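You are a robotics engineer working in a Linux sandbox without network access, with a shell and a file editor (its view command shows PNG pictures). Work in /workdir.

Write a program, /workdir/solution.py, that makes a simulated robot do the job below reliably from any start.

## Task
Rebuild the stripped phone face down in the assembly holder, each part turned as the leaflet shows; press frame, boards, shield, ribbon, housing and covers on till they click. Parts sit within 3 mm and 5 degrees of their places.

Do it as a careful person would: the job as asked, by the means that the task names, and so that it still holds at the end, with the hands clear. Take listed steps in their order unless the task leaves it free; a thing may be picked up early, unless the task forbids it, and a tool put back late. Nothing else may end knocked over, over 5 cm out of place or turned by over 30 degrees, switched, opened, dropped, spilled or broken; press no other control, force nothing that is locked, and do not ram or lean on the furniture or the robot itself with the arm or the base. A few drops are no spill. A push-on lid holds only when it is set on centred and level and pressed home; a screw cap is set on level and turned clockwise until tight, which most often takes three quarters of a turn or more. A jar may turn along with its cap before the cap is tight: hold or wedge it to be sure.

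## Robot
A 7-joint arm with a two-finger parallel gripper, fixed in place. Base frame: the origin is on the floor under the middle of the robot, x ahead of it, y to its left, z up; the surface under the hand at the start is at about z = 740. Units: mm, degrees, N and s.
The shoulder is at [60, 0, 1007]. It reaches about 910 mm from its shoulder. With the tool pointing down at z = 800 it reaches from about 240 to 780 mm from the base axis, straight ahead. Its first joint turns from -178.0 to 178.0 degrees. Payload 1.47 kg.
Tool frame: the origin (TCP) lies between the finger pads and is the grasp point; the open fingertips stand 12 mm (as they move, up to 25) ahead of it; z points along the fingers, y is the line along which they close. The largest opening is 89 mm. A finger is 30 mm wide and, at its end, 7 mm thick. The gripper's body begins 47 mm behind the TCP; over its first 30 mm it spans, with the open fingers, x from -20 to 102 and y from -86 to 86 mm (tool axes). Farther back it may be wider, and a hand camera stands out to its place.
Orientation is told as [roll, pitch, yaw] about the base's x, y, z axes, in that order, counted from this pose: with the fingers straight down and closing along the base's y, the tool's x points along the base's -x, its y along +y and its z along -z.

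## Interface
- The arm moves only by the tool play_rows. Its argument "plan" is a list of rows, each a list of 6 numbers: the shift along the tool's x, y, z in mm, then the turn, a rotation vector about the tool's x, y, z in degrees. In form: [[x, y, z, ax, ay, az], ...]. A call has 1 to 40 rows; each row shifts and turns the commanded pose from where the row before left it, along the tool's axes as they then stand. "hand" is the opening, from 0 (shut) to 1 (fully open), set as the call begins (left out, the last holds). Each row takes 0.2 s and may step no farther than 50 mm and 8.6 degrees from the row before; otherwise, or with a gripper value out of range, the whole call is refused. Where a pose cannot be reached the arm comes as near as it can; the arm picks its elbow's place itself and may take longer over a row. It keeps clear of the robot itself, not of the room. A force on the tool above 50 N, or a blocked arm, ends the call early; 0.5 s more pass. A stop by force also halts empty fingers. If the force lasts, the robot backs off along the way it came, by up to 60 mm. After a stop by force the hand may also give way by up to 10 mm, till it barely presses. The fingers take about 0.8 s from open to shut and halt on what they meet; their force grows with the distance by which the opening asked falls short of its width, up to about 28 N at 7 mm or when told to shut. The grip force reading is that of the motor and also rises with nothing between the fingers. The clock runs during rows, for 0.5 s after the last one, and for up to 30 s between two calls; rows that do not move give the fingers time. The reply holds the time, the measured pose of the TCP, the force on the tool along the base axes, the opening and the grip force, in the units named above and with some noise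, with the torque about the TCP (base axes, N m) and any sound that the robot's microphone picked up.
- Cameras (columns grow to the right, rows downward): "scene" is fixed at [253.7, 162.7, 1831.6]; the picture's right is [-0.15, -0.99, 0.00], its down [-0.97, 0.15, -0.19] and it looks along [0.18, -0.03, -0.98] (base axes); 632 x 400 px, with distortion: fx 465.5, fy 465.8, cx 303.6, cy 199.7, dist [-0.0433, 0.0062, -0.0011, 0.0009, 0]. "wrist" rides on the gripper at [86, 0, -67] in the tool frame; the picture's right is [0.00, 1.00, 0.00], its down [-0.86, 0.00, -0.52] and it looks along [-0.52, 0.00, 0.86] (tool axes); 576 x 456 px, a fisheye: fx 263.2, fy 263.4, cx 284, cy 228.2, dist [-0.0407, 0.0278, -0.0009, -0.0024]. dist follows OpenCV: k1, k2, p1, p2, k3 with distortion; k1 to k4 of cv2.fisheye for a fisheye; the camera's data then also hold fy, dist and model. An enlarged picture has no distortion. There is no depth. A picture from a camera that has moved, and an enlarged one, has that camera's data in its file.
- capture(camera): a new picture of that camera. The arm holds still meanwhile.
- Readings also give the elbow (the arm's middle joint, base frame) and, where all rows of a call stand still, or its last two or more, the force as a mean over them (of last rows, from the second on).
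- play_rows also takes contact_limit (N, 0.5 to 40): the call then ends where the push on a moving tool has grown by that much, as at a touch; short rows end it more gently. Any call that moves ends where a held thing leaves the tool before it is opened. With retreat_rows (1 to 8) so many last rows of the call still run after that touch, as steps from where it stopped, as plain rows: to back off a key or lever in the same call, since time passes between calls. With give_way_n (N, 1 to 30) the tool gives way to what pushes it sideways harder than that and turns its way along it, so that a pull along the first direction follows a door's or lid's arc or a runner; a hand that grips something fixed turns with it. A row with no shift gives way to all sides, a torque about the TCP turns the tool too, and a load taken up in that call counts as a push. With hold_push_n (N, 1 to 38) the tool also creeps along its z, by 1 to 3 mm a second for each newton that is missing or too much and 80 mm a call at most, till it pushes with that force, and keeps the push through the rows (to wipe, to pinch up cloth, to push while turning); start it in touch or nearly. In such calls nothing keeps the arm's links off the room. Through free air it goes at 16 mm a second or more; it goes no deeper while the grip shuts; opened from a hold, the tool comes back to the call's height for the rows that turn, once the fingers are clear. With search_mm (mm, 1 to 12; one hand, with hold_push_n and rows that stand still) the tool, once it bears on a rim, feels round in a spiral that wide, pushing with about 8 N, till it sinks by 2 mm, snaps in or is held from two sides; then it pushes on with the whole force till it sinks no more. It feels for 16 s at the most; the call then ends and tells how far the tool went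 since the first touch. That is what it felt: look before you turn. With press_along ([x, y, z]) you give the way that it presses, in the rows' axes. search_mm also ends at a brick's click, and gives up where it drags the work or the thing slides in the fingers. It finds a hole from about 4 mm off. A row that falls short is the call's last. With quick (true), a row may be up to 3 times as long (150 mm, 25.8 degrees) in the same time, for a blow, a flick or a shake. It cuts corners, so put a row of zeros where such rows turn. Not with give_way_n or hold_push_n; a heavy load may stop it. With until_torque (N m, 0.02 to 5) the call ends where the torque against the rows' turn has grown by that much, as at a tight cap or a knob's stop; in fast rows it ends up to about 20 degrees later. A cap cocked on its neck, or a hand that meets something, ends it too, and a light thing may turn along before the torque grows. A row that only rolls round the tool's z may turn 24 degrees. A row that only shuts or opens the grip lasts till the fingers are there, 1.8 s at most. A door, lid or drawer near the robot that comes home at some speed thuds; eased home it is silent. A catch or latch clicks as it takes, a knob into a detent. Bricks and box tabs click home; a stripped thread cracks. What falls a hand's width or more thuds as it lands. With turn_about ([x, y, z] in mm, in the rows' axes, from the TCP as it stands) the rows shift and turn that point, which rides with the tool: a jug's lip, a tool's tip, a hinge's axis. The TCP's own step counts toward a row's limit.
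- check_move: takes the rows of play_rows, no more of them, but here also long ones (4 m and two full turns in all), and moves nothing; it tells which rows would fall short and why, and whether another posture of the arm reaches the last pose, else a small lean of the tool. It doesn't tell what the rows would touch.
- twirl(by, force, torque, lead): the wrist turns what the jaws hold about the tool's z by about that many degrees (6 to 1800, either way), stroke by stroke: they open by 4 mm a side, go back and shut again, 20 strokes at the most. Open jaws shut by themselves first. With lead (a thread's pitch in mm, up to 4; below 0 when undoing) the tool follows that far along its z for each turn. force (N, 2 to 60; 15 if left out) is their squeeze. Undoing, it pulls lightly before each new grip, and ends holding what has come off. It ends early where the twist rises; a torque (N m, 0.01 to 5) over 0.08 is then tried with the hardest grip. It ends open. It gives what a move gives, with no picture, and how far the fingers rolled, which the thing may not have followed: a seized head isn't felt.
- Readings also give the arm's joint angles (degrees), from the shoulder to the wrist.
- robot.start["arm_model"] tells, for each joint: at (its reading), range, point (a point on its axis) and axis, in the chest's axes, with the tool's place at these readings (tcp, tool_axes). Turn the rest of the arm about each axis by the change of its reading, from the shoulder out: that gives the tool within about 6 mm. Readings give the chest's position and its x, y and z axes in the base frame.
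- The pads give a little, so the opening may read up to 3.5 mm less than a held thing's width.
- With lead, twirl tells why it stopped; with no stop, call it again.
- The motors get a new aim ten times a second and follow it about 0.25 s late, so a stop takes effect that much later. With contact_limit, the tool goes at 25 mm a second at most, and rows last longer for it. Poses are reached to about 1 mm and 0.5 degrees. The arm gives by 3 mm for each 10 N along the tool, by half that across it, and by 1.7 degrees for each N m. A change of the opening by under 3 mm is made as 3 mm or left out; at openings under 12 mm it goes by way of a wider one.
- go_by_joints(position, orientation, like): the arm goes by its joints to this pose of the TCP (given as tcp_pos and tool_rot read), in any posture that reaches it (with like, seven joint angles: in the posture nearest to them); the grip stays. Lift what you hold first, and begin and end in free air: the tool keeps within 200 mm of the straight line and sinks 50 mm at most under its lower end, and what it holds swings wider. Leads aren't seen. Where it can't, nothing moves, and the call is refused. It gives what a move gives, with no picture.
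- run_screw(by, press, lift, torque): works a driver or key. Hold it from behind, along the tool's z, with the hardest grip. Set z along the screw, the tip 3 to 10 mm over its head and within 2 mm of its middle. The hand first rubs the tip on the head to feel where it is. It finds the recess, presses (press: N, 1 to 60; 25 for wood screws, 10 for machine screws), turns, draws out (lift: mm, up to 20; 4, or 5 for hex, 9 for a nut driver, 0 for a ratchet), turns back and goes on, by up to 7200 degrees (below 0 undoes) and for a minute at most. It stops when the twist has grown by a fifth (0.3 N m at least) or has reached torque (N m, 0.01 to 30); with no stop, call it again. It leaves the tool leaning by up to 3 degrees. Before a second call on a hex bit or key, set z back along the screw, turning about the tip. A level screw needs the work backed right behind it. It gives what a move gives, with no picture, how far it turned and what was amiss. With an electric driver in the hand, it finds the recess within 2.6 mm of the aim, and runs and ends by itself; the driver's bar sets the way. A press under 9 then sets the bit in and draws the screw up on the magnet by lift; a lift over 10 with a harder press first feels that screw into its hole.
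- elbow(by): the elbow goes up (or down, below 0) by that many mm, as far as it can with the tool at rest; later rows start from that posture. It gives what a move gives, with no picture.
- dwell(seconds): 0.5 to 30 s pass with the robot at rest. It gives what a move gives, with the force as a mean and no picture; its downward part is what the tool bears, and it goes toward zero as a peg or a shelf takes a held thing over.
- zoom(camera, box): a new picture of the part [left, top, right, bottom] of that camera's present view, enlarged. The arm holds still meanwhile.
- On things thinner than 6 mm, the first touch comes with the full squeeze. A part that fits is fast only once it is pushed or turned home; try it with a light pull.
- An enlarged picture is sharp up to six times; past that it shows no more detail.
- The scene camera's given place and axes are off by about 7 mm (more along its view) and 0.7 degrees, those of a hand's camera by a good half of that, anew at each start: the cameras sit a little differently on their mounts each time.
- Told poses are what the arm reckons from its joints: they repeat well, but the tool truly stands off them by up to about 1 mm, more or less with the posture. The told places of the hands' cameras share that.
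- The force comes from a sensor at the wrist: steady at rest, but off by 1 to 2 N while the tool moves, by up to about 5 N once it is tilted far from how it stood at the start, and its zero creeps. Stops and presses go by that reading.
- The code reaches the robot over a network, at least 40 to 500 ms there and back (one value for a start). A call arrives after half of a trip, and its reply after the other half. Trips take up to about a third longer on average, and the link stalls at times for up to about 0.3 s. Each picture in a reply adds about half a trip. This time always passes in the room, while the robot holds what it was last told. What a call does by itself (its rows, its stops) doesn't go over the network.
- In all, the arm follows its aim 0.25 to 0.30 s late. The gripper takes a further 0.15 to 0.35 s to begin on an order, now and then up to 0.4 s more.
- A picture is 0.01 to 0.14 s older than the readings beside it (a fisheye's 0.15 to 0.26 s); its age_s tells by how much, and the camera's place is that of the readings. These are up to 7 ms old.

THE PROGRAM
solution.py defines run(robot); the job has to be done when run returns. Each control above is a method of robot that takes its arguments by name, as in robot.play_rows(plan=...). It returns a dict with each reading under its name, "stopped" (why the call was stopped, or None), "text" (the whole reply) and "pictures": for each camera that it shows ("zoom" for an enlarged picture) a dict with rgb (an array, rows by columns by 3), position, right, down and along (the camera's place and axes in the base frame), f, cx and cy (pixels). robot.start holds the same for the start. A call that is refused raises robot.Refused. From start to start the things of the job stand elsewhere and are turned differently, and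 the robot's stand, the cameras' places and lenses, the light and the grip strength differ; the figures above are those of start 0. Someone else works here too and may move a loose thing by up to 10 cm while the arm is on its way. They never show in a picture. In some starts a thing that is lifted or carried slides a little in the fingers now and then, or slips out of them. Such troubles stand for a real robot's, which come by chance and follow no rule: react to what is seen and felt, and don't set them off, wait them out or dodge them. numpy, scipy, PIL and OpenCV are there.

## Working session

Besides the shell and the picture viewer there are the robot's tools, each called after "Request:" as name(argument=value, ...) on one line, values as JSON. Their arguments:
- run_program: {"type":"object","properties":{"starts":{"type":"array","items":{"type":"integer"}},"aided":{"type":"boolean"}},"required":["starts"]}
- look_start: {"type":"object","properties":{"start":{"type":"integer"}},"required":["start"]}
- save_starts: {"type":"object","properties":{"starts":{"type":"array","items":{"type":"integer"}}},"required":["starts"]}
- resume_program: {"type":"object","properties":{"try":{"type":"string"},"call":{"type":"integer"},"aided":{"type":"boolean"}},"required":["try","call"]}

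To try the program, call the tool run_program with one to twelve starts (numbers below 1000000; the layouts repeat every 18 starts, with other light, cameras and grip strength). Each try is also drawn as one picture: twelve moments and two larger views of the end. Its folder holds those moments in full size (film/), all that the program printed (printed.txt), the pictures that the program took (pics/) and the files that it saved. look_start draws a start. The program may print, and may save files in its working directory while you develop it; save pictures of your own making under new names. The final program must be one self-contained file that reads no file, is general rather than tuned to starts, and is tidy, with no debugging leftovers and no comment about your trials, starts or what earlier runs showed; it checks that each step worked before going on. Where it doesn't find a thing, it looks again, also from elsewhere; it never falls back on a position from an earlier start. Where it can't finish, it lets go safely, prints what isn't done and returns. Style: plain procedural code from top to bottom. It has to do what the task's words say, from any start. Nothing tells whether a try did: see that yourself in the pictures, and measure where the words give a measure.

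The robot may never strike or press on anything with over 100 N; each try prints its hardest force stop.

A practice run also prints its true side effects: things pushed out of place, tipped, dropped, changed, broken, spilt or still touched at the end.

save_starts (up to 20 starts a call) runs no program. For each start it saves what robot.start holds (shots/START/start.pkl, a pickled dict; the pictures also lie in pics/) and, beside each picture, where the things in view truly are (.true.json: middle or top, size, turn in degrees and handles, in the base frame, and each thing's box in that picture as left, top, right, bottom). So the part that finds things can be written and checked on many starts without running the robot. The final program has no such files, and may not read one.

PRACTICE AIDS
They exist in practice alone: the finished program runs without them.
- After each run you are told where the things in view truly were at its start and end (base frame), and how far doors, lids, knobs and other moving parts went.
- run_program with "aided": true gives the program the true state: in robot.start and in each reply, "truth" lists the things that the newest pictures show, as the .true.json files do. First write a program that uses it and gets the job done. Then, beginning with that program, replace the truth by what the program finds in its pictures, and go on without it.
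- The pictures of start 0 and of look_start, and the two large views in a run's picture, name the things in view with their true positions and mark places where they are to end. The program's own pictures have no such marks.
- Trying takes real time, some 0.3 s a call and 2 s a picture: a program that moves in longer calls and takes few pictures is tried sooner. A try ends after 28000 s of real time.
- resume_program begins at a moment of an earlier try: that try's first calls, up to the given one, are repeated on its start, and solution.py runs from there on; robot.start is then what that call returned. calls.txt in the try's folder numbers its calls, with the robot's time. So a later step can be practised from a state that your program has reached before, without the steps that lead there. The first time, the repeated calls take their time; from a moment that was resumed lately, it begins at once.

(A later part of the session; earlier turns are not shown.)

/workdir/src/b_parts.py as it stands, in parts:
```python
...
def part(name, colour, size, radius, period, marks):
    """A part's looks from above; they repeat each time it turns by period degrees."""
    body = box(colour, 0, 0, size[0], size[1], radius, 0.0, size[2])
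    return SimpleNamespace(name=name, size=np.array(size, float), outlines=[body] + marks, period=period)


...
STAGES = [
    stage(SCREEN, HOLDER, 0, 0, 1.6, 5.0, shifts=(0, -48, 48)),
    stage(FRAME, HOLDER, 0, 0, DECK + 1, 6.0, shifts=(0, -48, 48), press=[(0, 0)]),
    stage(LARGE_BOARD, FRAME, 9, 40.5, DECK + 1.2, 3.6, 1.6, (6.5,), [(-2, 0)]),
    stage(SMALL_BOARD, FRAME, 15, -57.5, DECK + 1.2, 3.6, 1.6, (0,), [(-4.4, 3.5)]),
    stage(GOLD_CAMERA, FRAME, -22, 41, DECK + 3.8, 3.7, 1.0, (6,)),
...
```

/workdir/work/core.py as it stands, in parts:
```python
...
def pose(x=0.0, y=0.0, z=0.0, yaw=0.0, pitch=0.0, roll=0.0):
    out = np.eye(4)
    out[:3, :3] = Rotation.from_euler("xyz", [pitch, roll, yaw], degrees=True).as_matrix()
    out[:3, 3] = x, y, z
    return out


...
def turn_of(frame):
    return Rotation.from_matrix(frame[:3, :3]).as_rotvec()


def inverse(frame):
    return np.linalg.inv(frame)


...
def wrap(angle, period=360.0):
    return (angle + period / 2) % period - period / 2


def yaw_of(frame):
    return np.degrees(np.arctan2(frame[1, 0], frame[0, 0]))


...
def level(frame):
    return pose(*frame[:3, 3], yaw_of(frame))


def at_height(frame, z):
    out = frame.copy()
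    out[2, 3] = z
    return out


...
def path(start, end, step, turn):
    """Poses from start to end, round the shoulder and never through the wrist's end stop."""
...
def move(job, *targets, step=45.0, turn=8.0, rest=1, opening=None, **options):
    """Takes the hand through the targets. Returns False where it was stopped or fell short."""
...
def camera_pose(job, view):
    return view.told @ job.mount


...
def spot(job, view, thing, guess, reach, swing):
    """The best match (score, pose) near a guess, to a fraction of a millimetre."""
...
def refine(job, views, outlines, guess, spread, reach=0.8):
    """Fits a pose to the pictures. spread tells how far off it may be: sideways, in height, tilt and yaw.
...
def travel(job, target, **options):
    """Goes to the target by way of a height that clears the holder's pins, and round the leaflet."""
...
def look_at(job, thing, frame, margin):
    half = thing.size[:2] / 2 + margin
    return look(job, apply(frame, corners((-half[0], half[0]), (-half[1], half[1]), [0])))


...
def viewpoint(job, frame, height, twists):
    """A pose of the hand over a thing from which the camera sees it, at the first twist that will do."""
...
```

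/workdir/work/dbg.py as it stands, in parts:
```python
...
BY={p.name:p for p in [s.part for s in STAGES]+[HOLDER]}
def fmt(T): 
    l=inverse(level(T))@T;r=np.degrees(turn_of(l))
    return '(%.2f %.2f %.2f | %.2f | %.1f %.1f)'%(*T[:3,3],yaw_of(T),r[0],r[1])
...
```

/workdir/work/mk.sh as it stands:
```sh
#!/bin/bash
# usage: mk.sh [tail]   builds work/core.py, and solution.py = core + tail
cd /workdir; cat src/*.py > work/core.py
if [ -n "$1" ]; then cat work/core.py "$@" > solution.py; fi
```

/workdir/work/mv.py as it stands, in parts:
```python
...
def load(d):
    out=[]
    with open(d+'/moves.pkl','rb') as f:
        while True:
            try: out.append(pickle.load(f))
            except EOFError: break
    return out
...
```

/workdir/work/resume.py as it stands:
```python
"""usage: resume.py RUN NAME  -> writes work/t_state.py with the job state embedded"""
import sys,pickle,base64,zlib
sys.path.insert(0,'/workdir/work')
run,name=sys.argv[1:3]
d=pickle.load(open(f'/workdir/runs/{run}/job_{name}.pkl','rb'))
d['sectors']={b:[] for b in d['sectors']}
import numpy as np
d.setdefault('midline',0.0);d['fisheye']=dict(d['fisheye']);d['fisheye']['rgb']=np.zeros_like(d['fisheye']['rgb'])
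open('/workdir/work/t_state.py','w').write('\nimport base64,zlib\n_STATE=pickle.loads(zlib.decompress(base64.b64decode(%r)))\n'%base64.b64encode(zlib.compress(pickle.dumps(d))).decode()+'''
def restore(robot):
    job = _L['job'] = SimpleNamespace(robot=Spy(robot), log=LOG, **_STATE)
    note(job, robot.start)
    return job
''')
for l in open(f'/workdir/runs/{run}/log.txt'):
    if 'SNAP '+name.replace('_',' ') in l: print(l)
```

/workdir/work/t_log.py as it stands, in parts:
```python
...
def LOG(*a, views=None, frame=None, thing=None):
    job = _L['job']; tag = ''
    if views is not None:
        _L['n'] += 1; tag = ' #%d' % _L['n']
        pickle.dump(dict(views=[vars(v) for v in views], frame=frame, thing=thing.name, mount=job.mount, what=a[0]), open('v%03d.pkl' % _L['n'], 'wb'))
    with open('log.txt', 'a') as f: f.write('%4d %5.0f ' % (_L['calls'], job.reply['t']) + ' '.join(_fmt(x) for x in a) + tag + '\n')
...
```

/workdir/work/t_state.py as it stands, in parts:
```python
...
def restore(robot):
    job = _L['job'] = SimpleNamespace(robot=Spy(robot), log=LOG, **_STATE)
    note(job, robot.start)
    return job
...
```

View /workdir/work/t.png

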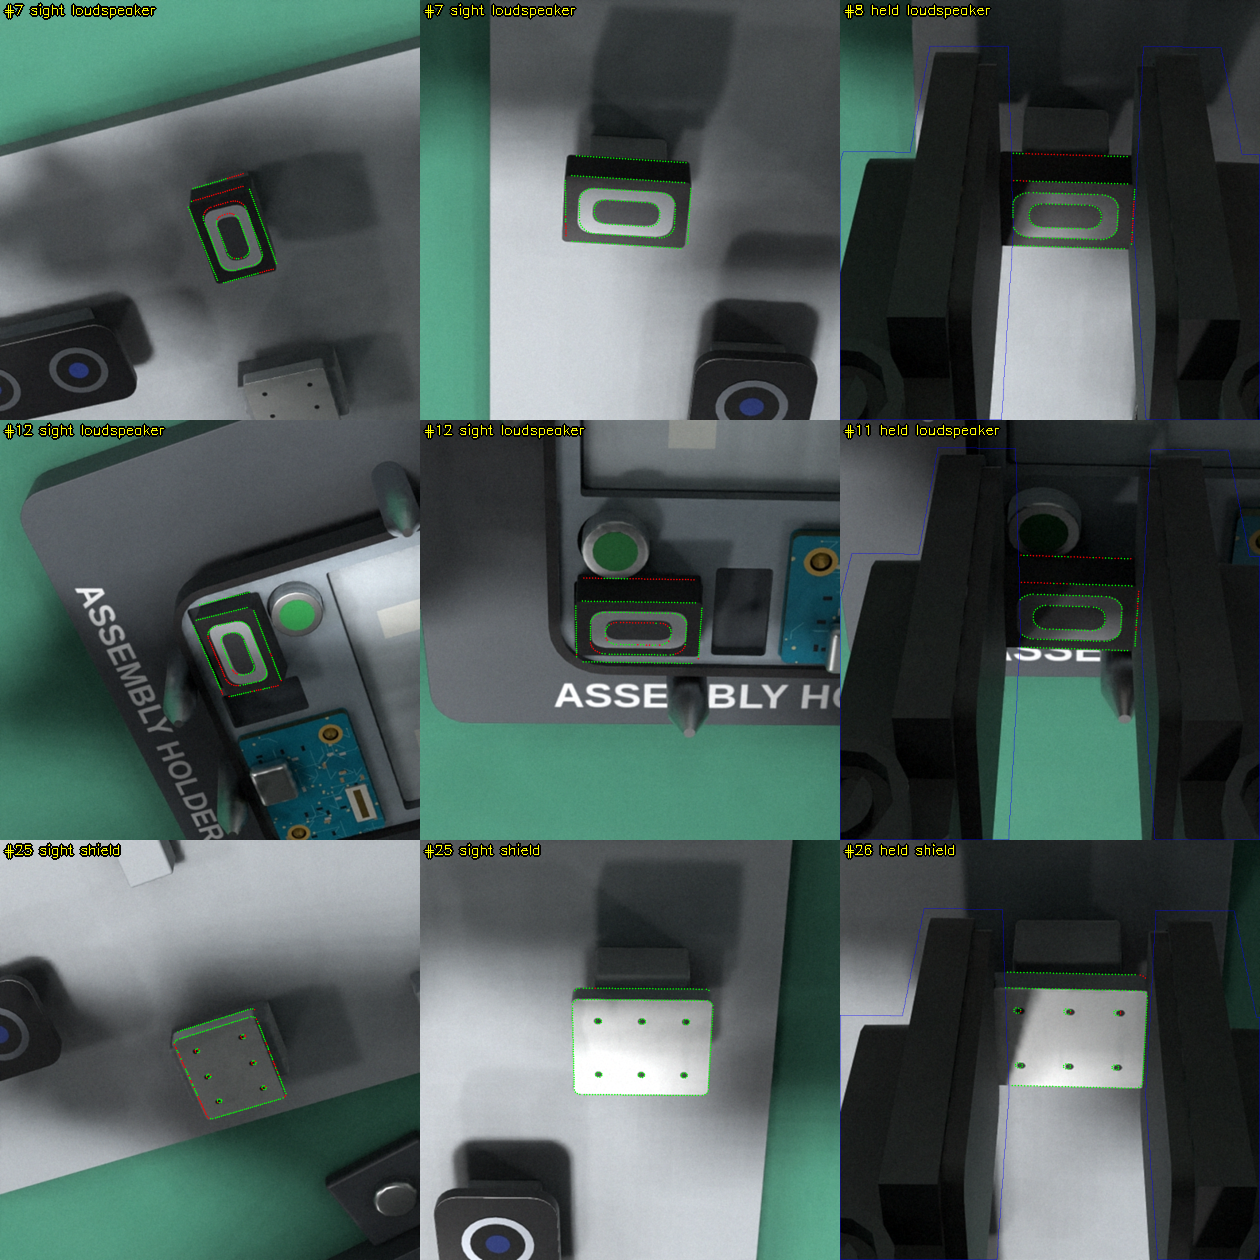

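```bash
cd /workdir && cat > work/v4.py <<'EOF'
import sys;sys.path.insert(0,'/workdir/work')
from dbg import *
for f in sorted(glob.glob('runs/02[012]*/v*.pkl')):
    d=pickle.load(open(f,'rb'))
    if d['what']!='sight': continue
    job=SimpleNamespace(mount=d['mount']);V=[SimpleNamespace(**v) for v in d['views']];th=BY[d['thing']]
    F,sh=refine(job,V,th.outlines,level(d['frame']),(3,3,.2,5))
    one=[refine(job,[v],th.outlines,F,(3,.001,.001,5),.5) for v in V]
    o=[inverse(camera_pose(job,V[1])@np.eye(4))[:3,:3] for _ in V]
    H=level(V[1].hand)
    dd=H[:3,:3].T@(one[0][0][:3,3]-one[1][0][:3,3])
    print(f[5:8],f[-7:-4],'%-16s'%th.name,fmt(F),'%.2f'%sh,'| was z %.2f'%d['frame'][2,3],'| diff',dd[:2],'dyaw %.2f'%wrap(yaw_of(one[0][0])-yaw_of(one[1][0])),'twist %.0f'%wrap(yaw_of(V[0].hand)-yaw_of(V[1].hand)),'%.2f %.2f'%(one[0][1],one[1][1]))
EOF
python3 work/v4.py
```

```text
020 001 screen           (427.74 359.25 754.62 | -91.61 | 0.1 0.1) 0.85 | was z 754.63 | diff [-0.01  0.06] dyaw -0.04 twist 70 0.77 0.96
020 006 screen           (496.69 76.36 759.92 | -89.95 | 0.3 0.2) 0.76 | was z 759.95 | diff [ 0.14 -0.33] dyaw 0.02 twist 70 0.80 0.86
020 007 frame            (430.49 459.34 757.57 | -91.65 | 0.1 0.2) 0.77 | was z 757.60 | diff [ 0.2  -0.16] dyaw -0.03 twist 70 0.77 0.82
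020 012 frame            (496.83 76.27 765.45 | -90.02 | 0.1 -0.0) 0.81 | was z 765.45 | diff [ 0.19 -0.14] dyaw -0.06 twist 70 0.83 0.84
020 013 frame            (496.91 76.45 765.30 | -90.04 | -0.0 -0.0) 0.86 | was z 765.30 | diff [ 0.03 -0.05] dyaw -0.14 twist 70 0.82 0.90
020 014 large board      (487.36 -33.96 754.58 | -71.16 | 0.1 0.1) 0.99 | was z 754.58 | diff [-0.07 -0.07] dyaw 0.15 twist -70 0.98 0.99
021 001 frame            (496.99 76.38 765.09 | -90.05 | -0.1 -0.1) 0.81 | was z 765.09 | diff [-0.04  0.  ] dyaw -0.19 twist 69 0.77 0.93
021 002 frame            (497.11 76.77 764.25 | -90.05 | 0.1 0.0) 0.79 | was z 764.25 | diff [0.   0.11] dyaw -0.11 twist 70 0.75 0.88
021 003 large board      (487.23 -33.84 754.23 | -70.96 | -0.1 -0.3) 0.92 | was z 754.29 | diff [0.26 0.12] dyaw 0.09 twist -70 0.94 0.99
021 008 large board      (537.70 67.66 765.71 | -90.02 | -0.1 -0.0) 0.90 | was z 765.71 | diff [ 0.14 -0.12] dyaw -0.00 twist 70 0.90 0.90
021 009 large board      (537.42 67.73 764.11 | -89.99 | -0.3 0.0) 0.85 | was z 764.11 | diff [ 0.41 -0.06] dyaw -0.03 twist 70 0.93 0.97
021 010 small board      (440.03 -50.28 754.37 | -71.08 | -0.0 0.0) 0.92 | was z 754.37 | diff [0.12 0.1 ] dyaw 0.26 twist -70 0.95 0.89
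021 011 small board      (438.75 -43.99 753.92 | -69.78 | -0.1 0.2) 0.95 | was z 753.92 | diff [0.15 0.08] dyaw 0.33 twist -71 0.94 0.95
021 016 small board      (439.02 61.79 764.72 | -90.02 | -0.6 -0.3) 0.80 | was z 764.90 | diff [-0.14 -0.07] dyaw -0.41 twist 70 0.68 0.90
021 017 small board      (439.65 61.69 764.81 | -90.06 | 0.1 -0.2) 0.90 | was z 764.78 | diff [-0.15  0.06] dyaw 0.04 twist 70 0.92 0.89
021 018 gold camera      (611.29 163.47 758.64 | -14.96 | 0.1 -0.1) 0.86 | was z 758.72 | diff [ 0.24 -0.35] dyaw -0.18 twist 70 1.00 1.00
021 023 gold camera      (538.30 99.03 767.31 | -91.01 | 0.1 -0.0) 0.93 | was z 767.35 | diff [ 0.2  -0.24] dyaw 0.23 twist 70 0.97 0.91
021 024 large camera     (623.02 205.89 759.17 | -15.28 | 0.2 -0.2) 0.98 | was z 759.18 | diff [ 0.04 -0.08] dyaw 0.14 twist 70 0.99 0.97
021 025 large camera     (621.50 203.47 758.41 | -13.58 | 0.1 0.0) 0.92 | was z 758.41 | diff [ 0.12 -0.19] dyaw 0.18 twist 70 0.95 0.96
021 030 large camera     (556.05 97.96 767.14 | -91.02 | -0.0 0.0) 0.89 | was z 767.15 | diff [ 0.13 -0.16] dyaw -0.12 twist 70 0.88 0.90
021 031 ear speaker      (570.79 174.77 757.89 | -105.15 | -0.0 -0.1) 0.91 | was z 757.89 | diff [ 0.04 -0.03] dyaw 0.04 twist 70 1.00 0.89
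021 032 ear speaker      (570.20 172.50 757.56 | -104.17 | -0.2 0.0) 0.84 | was z 757.55 | diff [ 0.38 -0.09] dyaw 0.05 twist 70 1.00 0.84
021 037 ear speaker      (559.01 58.51 766.41 | -90.21 | -0.1 -0.0) 0.93 | was z 766.41 | diff [ 0.12 -0.04] dyaw 0.02 twist 70 0.96 0.89
021 038 selfie camera    (378.20 93.66 745.95 | -88.22 | -0.0 0.0) 0.70 | was z 745.96 | diff [-0.01 -0.  ] dyaw -0.04 twist 70 1.00 0.40
021 039 selfie camera    (377.80 94.41 745.49 | -88.80 | -0.0 0.0) 0.95 | was z 745.48 | diff [ 0.09 -0.17] dyaw -0.06 twist 70 1.00 0.89
021 044 selfie camera    (558.86 78.18 767.05 | -90.14 | 0.1 -0.1) 0.77 | was z 767.05 | diff [ 0.03 -0.06] dyaw 0.29 twist 70 0.93 0.64
021 045 vibration motor  (541.88 228.49 757.89 | -66.83 | 0.1 -0.1) 0.72 | was z 757.91 | diff [0.4 0.6] dyaw 5.33 twist -70 0.94 0.91
021 046 vibration motor  (535.26 237.51 749.84 | -65.90 | 0.2 -0.0) 0.88 | was z 749.75 | diff [0.18 0.42] dyaw 5.39 twist -71 0.95 0.96
021 047 vibration motor  (529.24 245.42 749.48 | -58.41 | -0.1 0.1) 0.95 | was z 749.46 | diff [ 0.11 -0.11] dyaw -5.57 twist 69 0.98 0.99
021 048 vibration motor  (523.81 252.84 750.06 | -73.67 | 0.0 0.0) 0.92 | was z 749.97 | diff [0.03 0.1 ] dyaw -1.27 twist -71 0.86 1.00
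022 001 vibration motor  (542.09 228.34 758.01 | -63.67 | -0.1 -0.0) 0.88 | was z 758.02 | diff [0.15 0.23] dyaw 4.17 twist -70 0.93 0.91
022 006 vibration motor  (448.12 100.94 766.41 | -84.09 | -0.2 0.1) 0.88 | was z 766.43 | diff [ 0.06 -0.07] dyaw 0.01 twist 70 0.92 0.83
022 007 loudspeaker      (500.97 239.64 757.15 | -105.19 | -0.2 -0.0) 0.78 | was z 757.33 | diff [ 0.81 -0.08] dyaw 0.03 twist 70 0.94 1.00
022 012 loudspeaker      (435.95 97.62 767.77 | -91.49 | 0.1 -0.0) 0.61 | was z 767.77 | diff [-0.03  0.22] dyaw 0.91 twist 70 0.63 0.62
022 013 headphone jack   (530.41 186.10 758.87 | -105.28 | -0.0 -0.1) 1.00 | was z 758.87 | diff [ 0.07 -0.16] dyaw -0.12 twist 70 1.00 1.00
022 018 headphone jack   (435.98 83.02 767.27 | -89.47 | 0.0 -0.2) 0.75 | was z 767.31 | diff [ 0.02 -0.68] dyaw -0.13 twist 70 0.88 0.93
022 019 battery          (360.12 -96.79 758.53 | -71.02 | 0.4 -0.1) 0.81 | was z 758.54 | diff [0.57 0.05] dyaw -0.08 twist -70 0.95 0.99
022 024 battery          (487.65 76.25 765.66 | -90.29 | -0.4 -0.0) 0.81 | was z 765.65 | diff [ 0.32 -0.08] dyaw -0.06 twist 70 0.91 0.88
022 025 shield           (490.10 196.94 755.99 | -105.30 | -0.1 0.2) 0.78 | was z 755.99 | diff [ 0.12 -0.44] dyaw -0.03 twist 70 1.00 1.00
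022 028 shield           (493.92 198.78 760.85 | -113.27 | 0.1 -0.2) 0.19 | was z 761.28 | diff [-0.07 -0.36] dyaw -0.75 twist 70 0.18 0.21
022 029 shield           (496.22 214.95 747.80 | -106.44 | -0.1 -0.1) 0.94 | was z 747.80 | diff [ 0.11 -0.11] dyaw -0.09 twist 70 0.88 1.00
022 030 shield           (496.43 214.85 747.97 | -106.35 | -0.1 0.0) 0.89 | was z 747.96 | diff [ 0.23 -0.28] dyaw -0.10 twist 70 0.88 1.00
```

```bash
cd /workdir && cat > work/v5.py <<'EOF'
import sys;sys.path.insert(0,'/workdir/work')
from dbg import *
R={}
for f in sorted(glob.glob('runs/02[012]*/v*.pkl')):
    d=pickle.load(open(f,'rb'))
    for i,v in enumerate(d['views']):
        T=inverse(v['hand'])@v['told']
        R.setdefault((d['what'],i),[]).append(T)
T0=R[('held',0)][0]
for k,v in R.items():
    X=np.array([np.r_[(T@inverse(T0)@pose(z=-22))[:3,3]+[0,0,22],np.degrees(turn_of(T@inverse(T0)))] for T in v])
    print(k,len(X),X.mean(0).round(3),X.std(0).round(3))
j=pickle.load(open('runs/012_start0/job_survey.pkl','rb'));print(fmt(j['nominal']@inverse(T0)))
print(json.load(open(sorted(glob.glob('runs/022_start0/pics/*zoom.json'))[-1])))
EOF
python3 work/v5.py
```

```text
('sight', 0) 42 [-0.27  0.8   0.14 -0.01 -0.08  0.04] [0.47 0.7  0.22 0.07 0.04 0.03]
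('sight', 1) 42 [-0.29 -0.03  0.3  -0.04 -0.03  0.05] [0.22 0.26 0.17 0.04 0.03 0.03]
('held', 0) 38 [-0.27 -0.09  0.29 -0.04 -0.03  0.04] [0.17 0.2  0.18 0.04 0.03 0.03]
('base', 0) 12 [-0.31 -0.07  0.31 -0.04 -0.02  0.04] [0.15 0.12 0.15 0.04 0.03 0.03]
(1.49 1.33 0.36 | 0.10 | -0.1 -0.2)
{'position': [578.5, 191.7, 872.3], 'right': [-0.2804, -0.9599, -0.0001], 'down': [-0.8202, 0.2395, 0.5195], 'along': [-0.4987, 0.1457, -0.8544], 'f': 1541.0, 'cx': 294.0, 'cy': 222.2, 'age_s': 0.19}
```

```bash
cd /workdir && cat > work/t_dead.py <<'EOF'
def run(robot):
  job = restore(robot)
  out = []
  try:
    for name in ('gold camera', 'large board', 'ear speaker', 'battery', 'gold camera', 'large board'):
        g = job.guesses[name][0]
        th = [s.part for s in STAGES if s.part.name == name][0]
        for h, tw in ((65, 50), (50, -20)):
            travel(job, viewpoint(job, g, h, [tw]), opening=89, rest=0)
            h0 = job.hand.copy()
            vs = [look_at(job, th, g, 10) for _ in range(4)]
            move(job, rest=2)
            vs.append(look_at(job, th, g, 10))
            out.append((name, g, h0, job.hand.copy(), job.aim.copy(), [vars(v) for v in vs]))
    pickle.dump((job.mount, out), open('dead.pkl', 'wb'))
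  except Exception:
    LOG(traceback.format_exc()[-600:])
EOF
python3 work/resume.py 012_start0 survey; work/mk.sh work/t_log.py work/t_state.py work/t_dead.py; python3 -c "import solution"
```

```text
  35    61 SNAP survey
```

Request:
resume_program(try="012_start0", call=35)

```text
start 0: the program ran to its end; ended at 154 s after 84 calls; force stops 0; side effects: none; picture: runs/023_start0/film.png
truly, at the start (base frame, mm): copper backed screen middle [428.0, 358.0, 754.0], turned -92.0 degrees; large camera module middle [623.0, 205.0, 756.0], turned -105.0 degrees; gold camera module middle [611.0, 162.0, 756.0], turned -105.0 degrees; blue selfie camera middle [378.0, 92.0, 743.0], turned 2.0 degrees; red ear speaker middle [571.0, 173.0, 755.0], turned -105.0 degrees; round vibration motor middle [542.0, 227.0, 755.0], turned -105.0 degrees; black loudspeaker middle [502.0, 238.0, 756.0], turned -105.0 degrees; yellow headphone jack middle [530.0, 184.0, 756.0], turned -105.0 degrees; white pouch battery middle [360.0, -98.0, 755.0], turned -71.0 degrees; pocketed middle frame middle [431.0, 458.0, 756.0], turned -92.0 degrees; large teal circuit board middle [487.0, -35.0, 754.0], turned -71.0 degrees; small teal port board middle [440.0, -51.0, 755.0], turned -71.0 degrees; silver shield can middle [490.0, 195.0, 754.0], turned -105.0 degrees; orange ribbon link middle [481.0, -84.0, 753.0], turned -71.0 degrees; black inner housing middle [516.0, -210.0, 752.0], turned -89.0 degrees; steel blue back plate middle [517.0, -310.0, 754.0], turned -89.0 degrees
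truly, at the end (base frame, mm): copper backed screen middle [428.0, 358.0, 754.0], turned -92.0 degrees; large camera module middle [623.0, 205.0, 756.0], turned -105.0 degrees; gold camera module middle [611.0, 162.0, 756.0], turned -105.0 degrees; blue selfie camera middle [378.0, 92.0, 743.0], turned 2.0 degrees; red ear speaker middle [571.0, 173.0, 755.0], turned -105.0 degrees; round vibration motor middle [542.0, 227.0, 755.0], turned -105.0 degrees; black loudspeaker middle [502.0, 238.0, 756.0], turned -105.0 degrees; yellow headphone jack middle [530.0, 184.0, 756.0], turned -105.0 degrees; white pouch battery middle [360.0, -98.0, 755.0], turned -71.0 degrees; pocketed middle frame middle [431.0, 458.0, 756.0], turned -92.0 degrees; large teal circuit board middle [487.0, -35.0, 754.0], turned -71.0 degrees; small teal port board middle [440.0, -51.0, 755.0], turned -71.0 degrees; silver shield can middle [490.0, 195.0, 754.0], turned -105.0 degrees; orange ribbon link middle [481.0, -84.0, 753.0], turned -71.0 degrees; black inner housing middle [516.0, -210.0, 752.0], turned -89.0 degrees; steel blue back plate middle [517.0, -310.0, 754.0], turned -89.0 degrees
```

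```bash
cd /workdir; cat > work/v6.py <<'EOF'
import sys;sys.path.insert(0,'/workdir/work')
from dbg import *
mount,out=pickle.load(open('runs/023_start0/dead.pkl','rb'));job=SimpleNamespace(mount=mount)
for name,g,h0,h1,aim,vs in out:
    V=[SimpleNamespace(**v) for v in vs];th=BY[name]
    g=at_height(g,753+th.size[2])
    F=spot(job,V[-1],th,g,8,10)[1]
    fits=[refine(job,[v],th.outlines,F,(3,.001,.001,5))[0] for v in V]
    print(name,'hand moved',(h1-h0)[:3,3],'to aim',(aim-h1)[:3,3],'nominal',fmt(inverse(h1)@V[-1].told))
    print('   told',*[(v.told-V[-1].told)[:3,3] for v in V[:-1]],'  fit',*[(f-fits[-1])[:2,3] for f in fits[:-1]],fits[-1][:2,3])
EOF
python3 work/v6.py
```

```text
gold camera hand moved [-0.3 -0.2  0. ] to aim [0.59 0.49 0.1 ] nominal (-0.87 86.45 66.55 | -0.05 | 149.0 0.0)
   told [ 0.1  0.  -0.1] [0. 0. 0.] [0. 0. 0.] [0. 0. 0.]   fit [ 0.09 -0.12] [0.02 0.03] [-0.    0.03] [-0.01  0.01] [611.19 163.25]
gold camera hand moved [-0.1 -0.1  0.1] to aim [ 0.59  0.09 -0.3 ] nominal (-0.84 85.05 66.60 | 0.02 | 148.9 0.0)
   told [ 0.   0.  -0.1] [0. 0. 0.] [0. 0. 0.] [0. 0. 0.]   fit [ 0.05 -0.  ] [0.04 0.01] [0.01 0.  ] [-0.01 -0.01] [611.12 163.47]
large board hand moved [-0.2  1.   0. ] to aim [ 0.19 -0.07  0.1 ] nominal (-1.06 86.10 66.55 | -0.02 | 148.9 0.0)
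   told [-0.1 -0.1  0. ] [0. 0. 0.] [0. 0. 0.] [0. 0. 0.]   fit [-0.05  0.58] [ 0.02 -0.09] [-0.01 -0.  ] [ 0.01 -0.03] [487.01 -33.95]
large board hand moved [0.1 0.1 0.1] to aim [0.79 0.03 0.4 ] nominal (-0.41 84.93 66.75 | -0.06 | 148.8 0.0)
   told [ 0.   0.1 -0.2] [0. 0. 0.] [0.1 0.  0. ] [0. 0. 0.]   fit [0.08 0.06] [ 0.   -0.01] [ 0.11 -0.02] [-0.01  0.01] [487.07 -33.94]
ear speaker hand moved [ 0.  -0.4  0.1] to aim [ 0.18  0.1  -0.3 ] nominal (-0.79 86.41 66.60 | 0.01 | 149.0 0.0)
   told [0.  0.2 0. ] [0. 0. 0.] [0. 0. 0.] [0. 0. 0.]   fit [ 0.02 -0.14] [0.02 0.04] [-0.01  0.03] [-0.01  0.  ] [570.71 174.21]
ear speaker hand moved [ 0.7 -0.2 -0.1] to aim [-0.42  0.1  -0.3 ] nominal (-0.65 85.19 66.55 | -0.02 | 148.9 0.0)
   told [ 0.1 -0.1  0. ] [0. 0. 0.] [0.  0.  0.1] [0. 0. 0.]   fit [ 0.16 -0.12] [-0.01  0.01] [-0.07  0.  ] [-0. -0.] [570.57 174.66]
battery hand moved [0.6 0.1 0.1] to aim [0.3  0.02 0.8 ] nominal (-1.15 85.55 66.55 | 0.03 | 148.9 0.0)
   told [-0.1 -0.1  0. ] [ 0.1 -0.1  0. ] [0. 0. 0.] [0. 0. 0.]   fit [0.15 0.03] [ 0.08 -0.04] [-0.    0.03] [0.02 0.03] [359.52 -96.88]
battery hand moved [0.1 0.  0.2] to aim [ 0.8  -0.18  0.4 ] nominal (0.04 84.48 66.45 | 0.02 | 148.8 0.0)
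   told [0. 0. 0.] [0.  0.  0.1] [0.  0.  0.1] [0. 0. 0.]   fit [0.05 0.03] [-0.02  0.02] [-0.03  0.03] [-0. -0.] [359.54 -96.77]
gold camera hand moved [-0.2 -0.4 -0.2] to aim [0.44 0.39 0.  ] nominal (-0.76 86.26 66.70 | -0.01 | 148.9 0.0)
   told [0.  0.1 0. ] [-0.1  0.   0. ] [0.  0.1 0.1] [0. 0. 0.]   fit [ 0.02 -0.36] [-0.06  0.01] [-0.03  0.04] [-0. -0.] [611.2  163.14]
gold camera hand moved [-0.3 -0.5  0. ] to aim [-0.16  0.59 -0.5 ] nominal (-0.88 85.24 66.25 | 0.02 | 148.8 0.1)
   told [0. 0. 0.] [0.  0.  0.1] [0. 0. 0.] [0. 0. 0.]   fit [-0.1  -0.03] [-0.04 -0.01] [ 0.   -0.01] [-0.02 -0.01] [611.26 163.63]
large board hand moved [0.1 0.1 0.2] to aim [0.56 0.08 0.  ] nominal (-1.07 86.27 66.25 | -0.03 | 148.9 0.0)
   told [-0.1 -0.1  0. ] [0. 0. 0.] [0. 0. 0.] [0. 0. 0.]   fit [ 0.11 -0.01] [-0.02  0.02] [-0.01  0.01] [0.01 0.02] [487.19 -33.92]
large board hand moved [0.1 0.  0.1] to aim [ 0.46 -0.02  0.1 ] nominal (-0.20 85.00 66.50 | -0.03 | 148.9 0.0)
   told [0. 0. 0.] [0.  0.  0.1] [0.  0.  0.1] [0. 0. 0.]   fit [-0.01  0.02] [-0.03  0.02] [-0.06  0.02] [0.   0.01] [487.2  -33.93]
```

```bash
cd /workdir && ls && ls work src runs && cat work/mk.sh && cat src/a_head.py src/b_parts.py
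```

```text
pics
runs
shots
solution.py
src
start0
work
runs:
002_start0
003_start0
004_start0
005_start0
006_start0
006_start1
007_start0
008_start0
009_start18
009_start19
009_start20
009_start21
009_start22
009_start23
010_start21
011_start0
012_start0
013_start0
014_start0
015_start0
016_start0
017_start0
018_start0
019_start0
020_start0
021_start0
022_start0
023_start0

src:
a_head.py
b_parts.py
c_geo.py
d_vision.py
e_survey.py
f_handle.py
g_run.py

work:
arm.py
ba.py
base.py
core.py
dbg.py
ds.py
f1.py
fitgeo.py
g1.py
g2.py
g2.txt
g3.py
g3.txt
geo.py
lay.py
leaf.png
leafA.png
leafB.png
leafC.png
m1.png
m2.png
m3.png
m4.png
m5.png
matches.pkl
mk.sh
mv.py
plot.py
resume.py
runs
scenes0.png
scenes1.png
scenes2.png
sv.py
t.png
t2.png
t_dead.py
t_first.py
t_go.py
t_log.py
t_state.py
t_survey.py
v1.py
v2.py
v3.py
v4.py
v5.py
v6.py
work
#!/bin/bash
# usage: mk.sh [tail]   builds work/core.py, and solution.py = core + tail
cd /workdir; cat src/*.py > work/core.py
if [ -n "$1" ]; then cat work/core.py "$@" > solution.py; fi
"""Rebuilds the stripped phone in the assembly holder, part by part, as the leaflet shows.

Poses are 4 x 4 matrices in the base frame (mm, degrees). A part's frame lies in the middle of its
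top face, with y toward the phone's top end. The hand's frame lies at the TCP, with x along the
line on which the fingers close, y toward the wrist camera and z up.
"""
from types import SimpleNamespace

import cv2
import numpy as np
from scipy.spatial.transform import Rotation

TABLE = 740.0
SHOULDER = np.array([60.0, 0.0])
TOOL_DOWN = np.diag([-1.0, 1.0, -1.0])
HAND_TO_TOOL = np.array([[0, 1, 0, 0], [1, 0, 0, 0], [0, 0, -1, 0], [0, 0, 0, 1.0]])
FULL_OPENING = 89.0
# How far the fingertips stand ahead of the TCP at each opening.
LEAD = np.array([(0, 24.6), (5.6, 25.0), (11.9, 25.4), (19.9, 25.55), (30.4, 25.1), (45.5, 23.8),
                 (60.9, 21.5), (72.8, 18.5), (89.2, 12.6)])
PAD_HEIGHT = 8.0


class Trouble(Exception):
    """A step can't be finished."""


# ---------------------------------------------------------------- the parts

BLACK, DARK, GREY, SILVER = (28, 29, 31), (58, 60, 64), (102, 106, 112), (200, 203, 204)
GOLD, ORANGE, TEAL, BLUE = (210, 170, 85), (225, 130, 45), (50, 150, 178), (38, 58, 140)


def box(colour, x, y, width, length, radius=0.0, z=0.0, wall=0.0):
    """A rounded outline at height z, with a wall down from it outside (> 0) or inside (< 0)."""
    return SimpleNamespace(colour=colour, middle=np.array([x, y], float), radius=radius, z=z, wall=wall,
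                           half=np.array([width, length]) / 2)


def disc(colour, x, y, diameter, z=0.0):
    return box(colour, x, y, diameter, diameter, diameter / 2, z)


def lens(y, ring, glass, pupil):
    return [disc(GREY, 0, y, ring, 0.1), disc(BLACK, 0, y, glass, 0.15), disc(BLUE, 0, y, pupil, 0.2)]


def part(name, colour, size, radius, period, marks):
    """A part's looks from above; they repeat each time it turns by period degrees."""
    body = box(colour, 0, 0, size[0], size[1], radius, 0.0, size[2])
    return SimpleNamespace(name=name, size=np.array(size, float), outlines=[body] + marks, period=period)


HOLDER = part("assembly holder", DARK, (110, 184, 10), 6, 360, [
    box((230, 190, 40), 0, 85.4, 92, 9, 0, 0.1), box((90, 108, 126), 0, 0, 52, 130, 4, 8)])
SCREEN = part("screen", DARK, (66, 142, 1.6), 8, 360, [
    box(GOLD, 0, -3, 60, 126, 3, 0.2), box(DARK, 0, -56, 30, 24, 1, 0.2), box(GOLD, 0, -56, 14, 6, 0, 0.3),
    disc(BLUE, -2, 64, 6, 0.2)])
POCKETS = [(-22, 59, 14.8, 14.8), (-22, 41, 11.8, 11.8), (-2, 62, 8.8, 8.8), (18, 62, 16.8, 8.8),
           (-20.5, -61.5, 17.8, 11.8), (-6, -60.5, 7.8, 14.8)]
FRAME = part("frame", DARK, (66, 142, 4.3), 8, 360, [
    box(SILVER, 0, 0, 63, 139, 6.5, 0, -1), box(SILVER, 0, -9, 56.8, 66.8, 0.5, -1, -2),
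    box(SILVER, 9, 40.5, 42.7, 27.7, 1.2, -1), box(SILVER, 15, -57.5, 30.7, 21.7, 1.2, -1),
    disc(DARK, -24, -49.2, 9.75, -1)] + [box(DARK, *pocket, 0.5, -1) for pocket in POCKETS])
LARGE_BOARD = part("large board", TEAL, (42, 27, 1.2), 1, 360, [
    disc(GOLD, -17, 9.5, 4.6), disc(GOLD, 17, 9.5, 4.6), box(DARK, -4, -2, 14, 11, 0, 1.0, 1.0),
    box(DARK, 11.5, 2, 7, 6, 0, 0.75), box(SILVER, 13, -9.5, 9, 4, 0, 0.55)])
SMALL_BOARD = part("small board", TEAL, (30, 21, 1.2), 1, 360, [
    disc(GOLD, -11, 6.5, 4.6), disc(GOLD, 11, -6.5, 4.6), box(SILVER, 7, 7.5, 9, 4, 0, 0.55),
    box(SILVER, -4.4, -7, 8.4, 6.8, 0, 2.7)])
GOLD_CAMERA = part("gold camera", GOLD, (11, 11, 5.6), 0.5, 90, lens(0, 7.7, 5.8, 2.6))
LARGE_CAMERA = part("large camera", DARK, (14, 14, 5.8), 0.5, 90, lens(0, 11.2, 8.56, 3.75))
EAR_SPEAKER = part("ear speaker", (170, 50, 47), (16, 8, 4.6), 0.5, 180, [box(DARK, 0, 0, 11, 3, 1.5, 0.2)])
SELFIE_CAMERA = part("selfie camera", BLUE, (8, 8, 5), 0.5, 90, [box(GOLD, 0, 0, 4.5, 4.5, 0, 0.2)])
JACK = part("headphone jack", (205, 175, 40), (7, 14, 5.3), 0.5, 180, [
    box((130, 95, 30), x, y, 1.65, 1.65, 0, 0.1) for x in (-2.42, 2.42) for y in (-4, 0, 4)])
LOUDSPEAKER = part("loudspeaker", DARK, (17, 11, 5), 0.5, 180, [
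    box(SILVER, 0, 0, 13.1, 7.6, 2.2, 0.2), box(DARK, 0, 0, 9, 4, 1.7, 0.2)])
MOTOR = part("vibration motor", SILVER, (9, 9, 4.4), 4.5, 1, [disc((60, 165, 90), 0, 0, 6, 0.2)])
BATTERY = part("battery", SILVER, (56, 66, 4.9), 1.5, 360, [
    box(DARK, 0, 28, 55, 9, 1, 0.1), box(ORANGE, -16, 29.2, 12, 6.5, 0, 0.2)])
SHIELD = part("shield", SILVER, (19, 16, 2.9), 1, 180, [
    disc(DARK, x, y, 0.85) for x in (-6, 0, 6) for y in (-4.5, 4.5)])
RIBBON = part("ribbon", SILVER, (10, 87, 1.2), 1.2, 180, [box(ORANGE, 0, 0, 10, 75)])
HOUSING = part("housing", DARK, (66, 142, 1.2), 8, 360, [
    box(None, -22, 50, 15, 33, 2.5), box(None, 0, -9.5, 60, 70, 2.5), box(DARK, 12, 48, 26.8, 22.8, 2, 0.1),
    box(DARK, 12, 48, 20.3, 16.3, 1, 0.1), box(GREY, 0, -58, 40, 9, 2, 0.1)])
BACK_PLATE = part("back plate", (97, 131, 162), (66, 142, 1), 8, 360, [box(None, -22, 50, 15, 33, 2.4, 0, -1)])
LENS_COVER = part("lens cover", BLACK, (19, 37, 2.2), 4, 180, lens(9, 11.24, 8.56, 3.75) + lens(-9, 11.24, 8.56, 3.75))


def stage(thing, on, x, y, top, depth, lift=0.0, shifts=(0,), press=()):
    """A part's place: on what it is aligned, where its top lies over the holder's pad, and how it is handled.

    The fingertips reach depth below its top, shifted along it to miss the holder's guide pins,
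    and let go lift above its seat to clear its neighbours. press lists where it is pushed home.
    """
    return SimpleNamespace(part=thing, on=on, seat=(x, y, top), depth=depth, lift=lift, shifts=shifts, press=press)


DECK = 5.2
STAGES = [
    stage(SCREEN, HOLDER, 0, 0, 1.6, 5.0, shifts=(0, -48, 48)),
    stage(FRAME, HOLDER, 0, 0, DECK + 1, 6.0, shifts=(0, -48, 48), press=[(0, 0)]),
    stage(LARGE_BOARD, FRAME, 9, 40.5, DECK + 1.2, 3.6, 1.6, (6.5,), [(-2, 0)]),
    stage(SMALL_BOARD, FRAME, 15, -57.5, DECK + 1.2, 3.6, 1.6, (0,), [(-4.4, 3.5)]),
    stage(GOLD_CAMERA, FRAME, -22, 41, DECK + 3.8, 3.7, 1.0, (6,)),
    stage(LARGE_CAMERA, FRAME, -22, 59, DECK + 3.8, 3.7, 1.0, (-4.5,)),
    stage(EAR_SPEAKER, FRAME, 18, 62, DECK + 2.9, 3.6, 1.4, (-7,)),
    stage(SELFIE_CAMERA, FRAME, -2, 62, DECK + 3.4, 3.6, 1.4, (-7,)),
    stage(MOTOR, FRAME, -24, -49.2, DECK + 2.9, 3.6, 0.9),
    stage(LOUDSPEAKER, FRAME, -20.5, -61.5, DECK + 3.2, 3.6, 1.4, (6.5,)),
    stage(JACK, FRAME, -6, -60.5, DECK + 3.4, 3.6, 1.5, (5.5,)),
    stage(BATTERY, FRAME, 0, -9, DECK + 2.9, 4.0, 1.0, (5,)),
    stage(SHIELD, LARGE_BOARD, 5, 38.5, DECK + 4.1, 3.6, 0.4, (2.5,), [(0, 0)]),
    stage(RIBBON, FRAME, 22, -9.5, DECK + 4.1, 3.6, 0.4, (4,), [(0, 0), (0, 36), (0, -36)]),
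    stage(HOUSING, HOLDER, 0, 0, DECK + 5, 4.5, shifts=(0, -48, 48), press=[(0, 45), (0, -55)]),
    stage(BACK_PLATE, HOLDER, 0, 0, DECK + 6, 4.0, 1.0, (0, -48, 48), [(0, 0)]),
    stage(LENS_COVER, BACK_PLATE, -22, 50, DECK + 8.2, 3.6, 0.0, (0,), [(0, 0)]),
]
```

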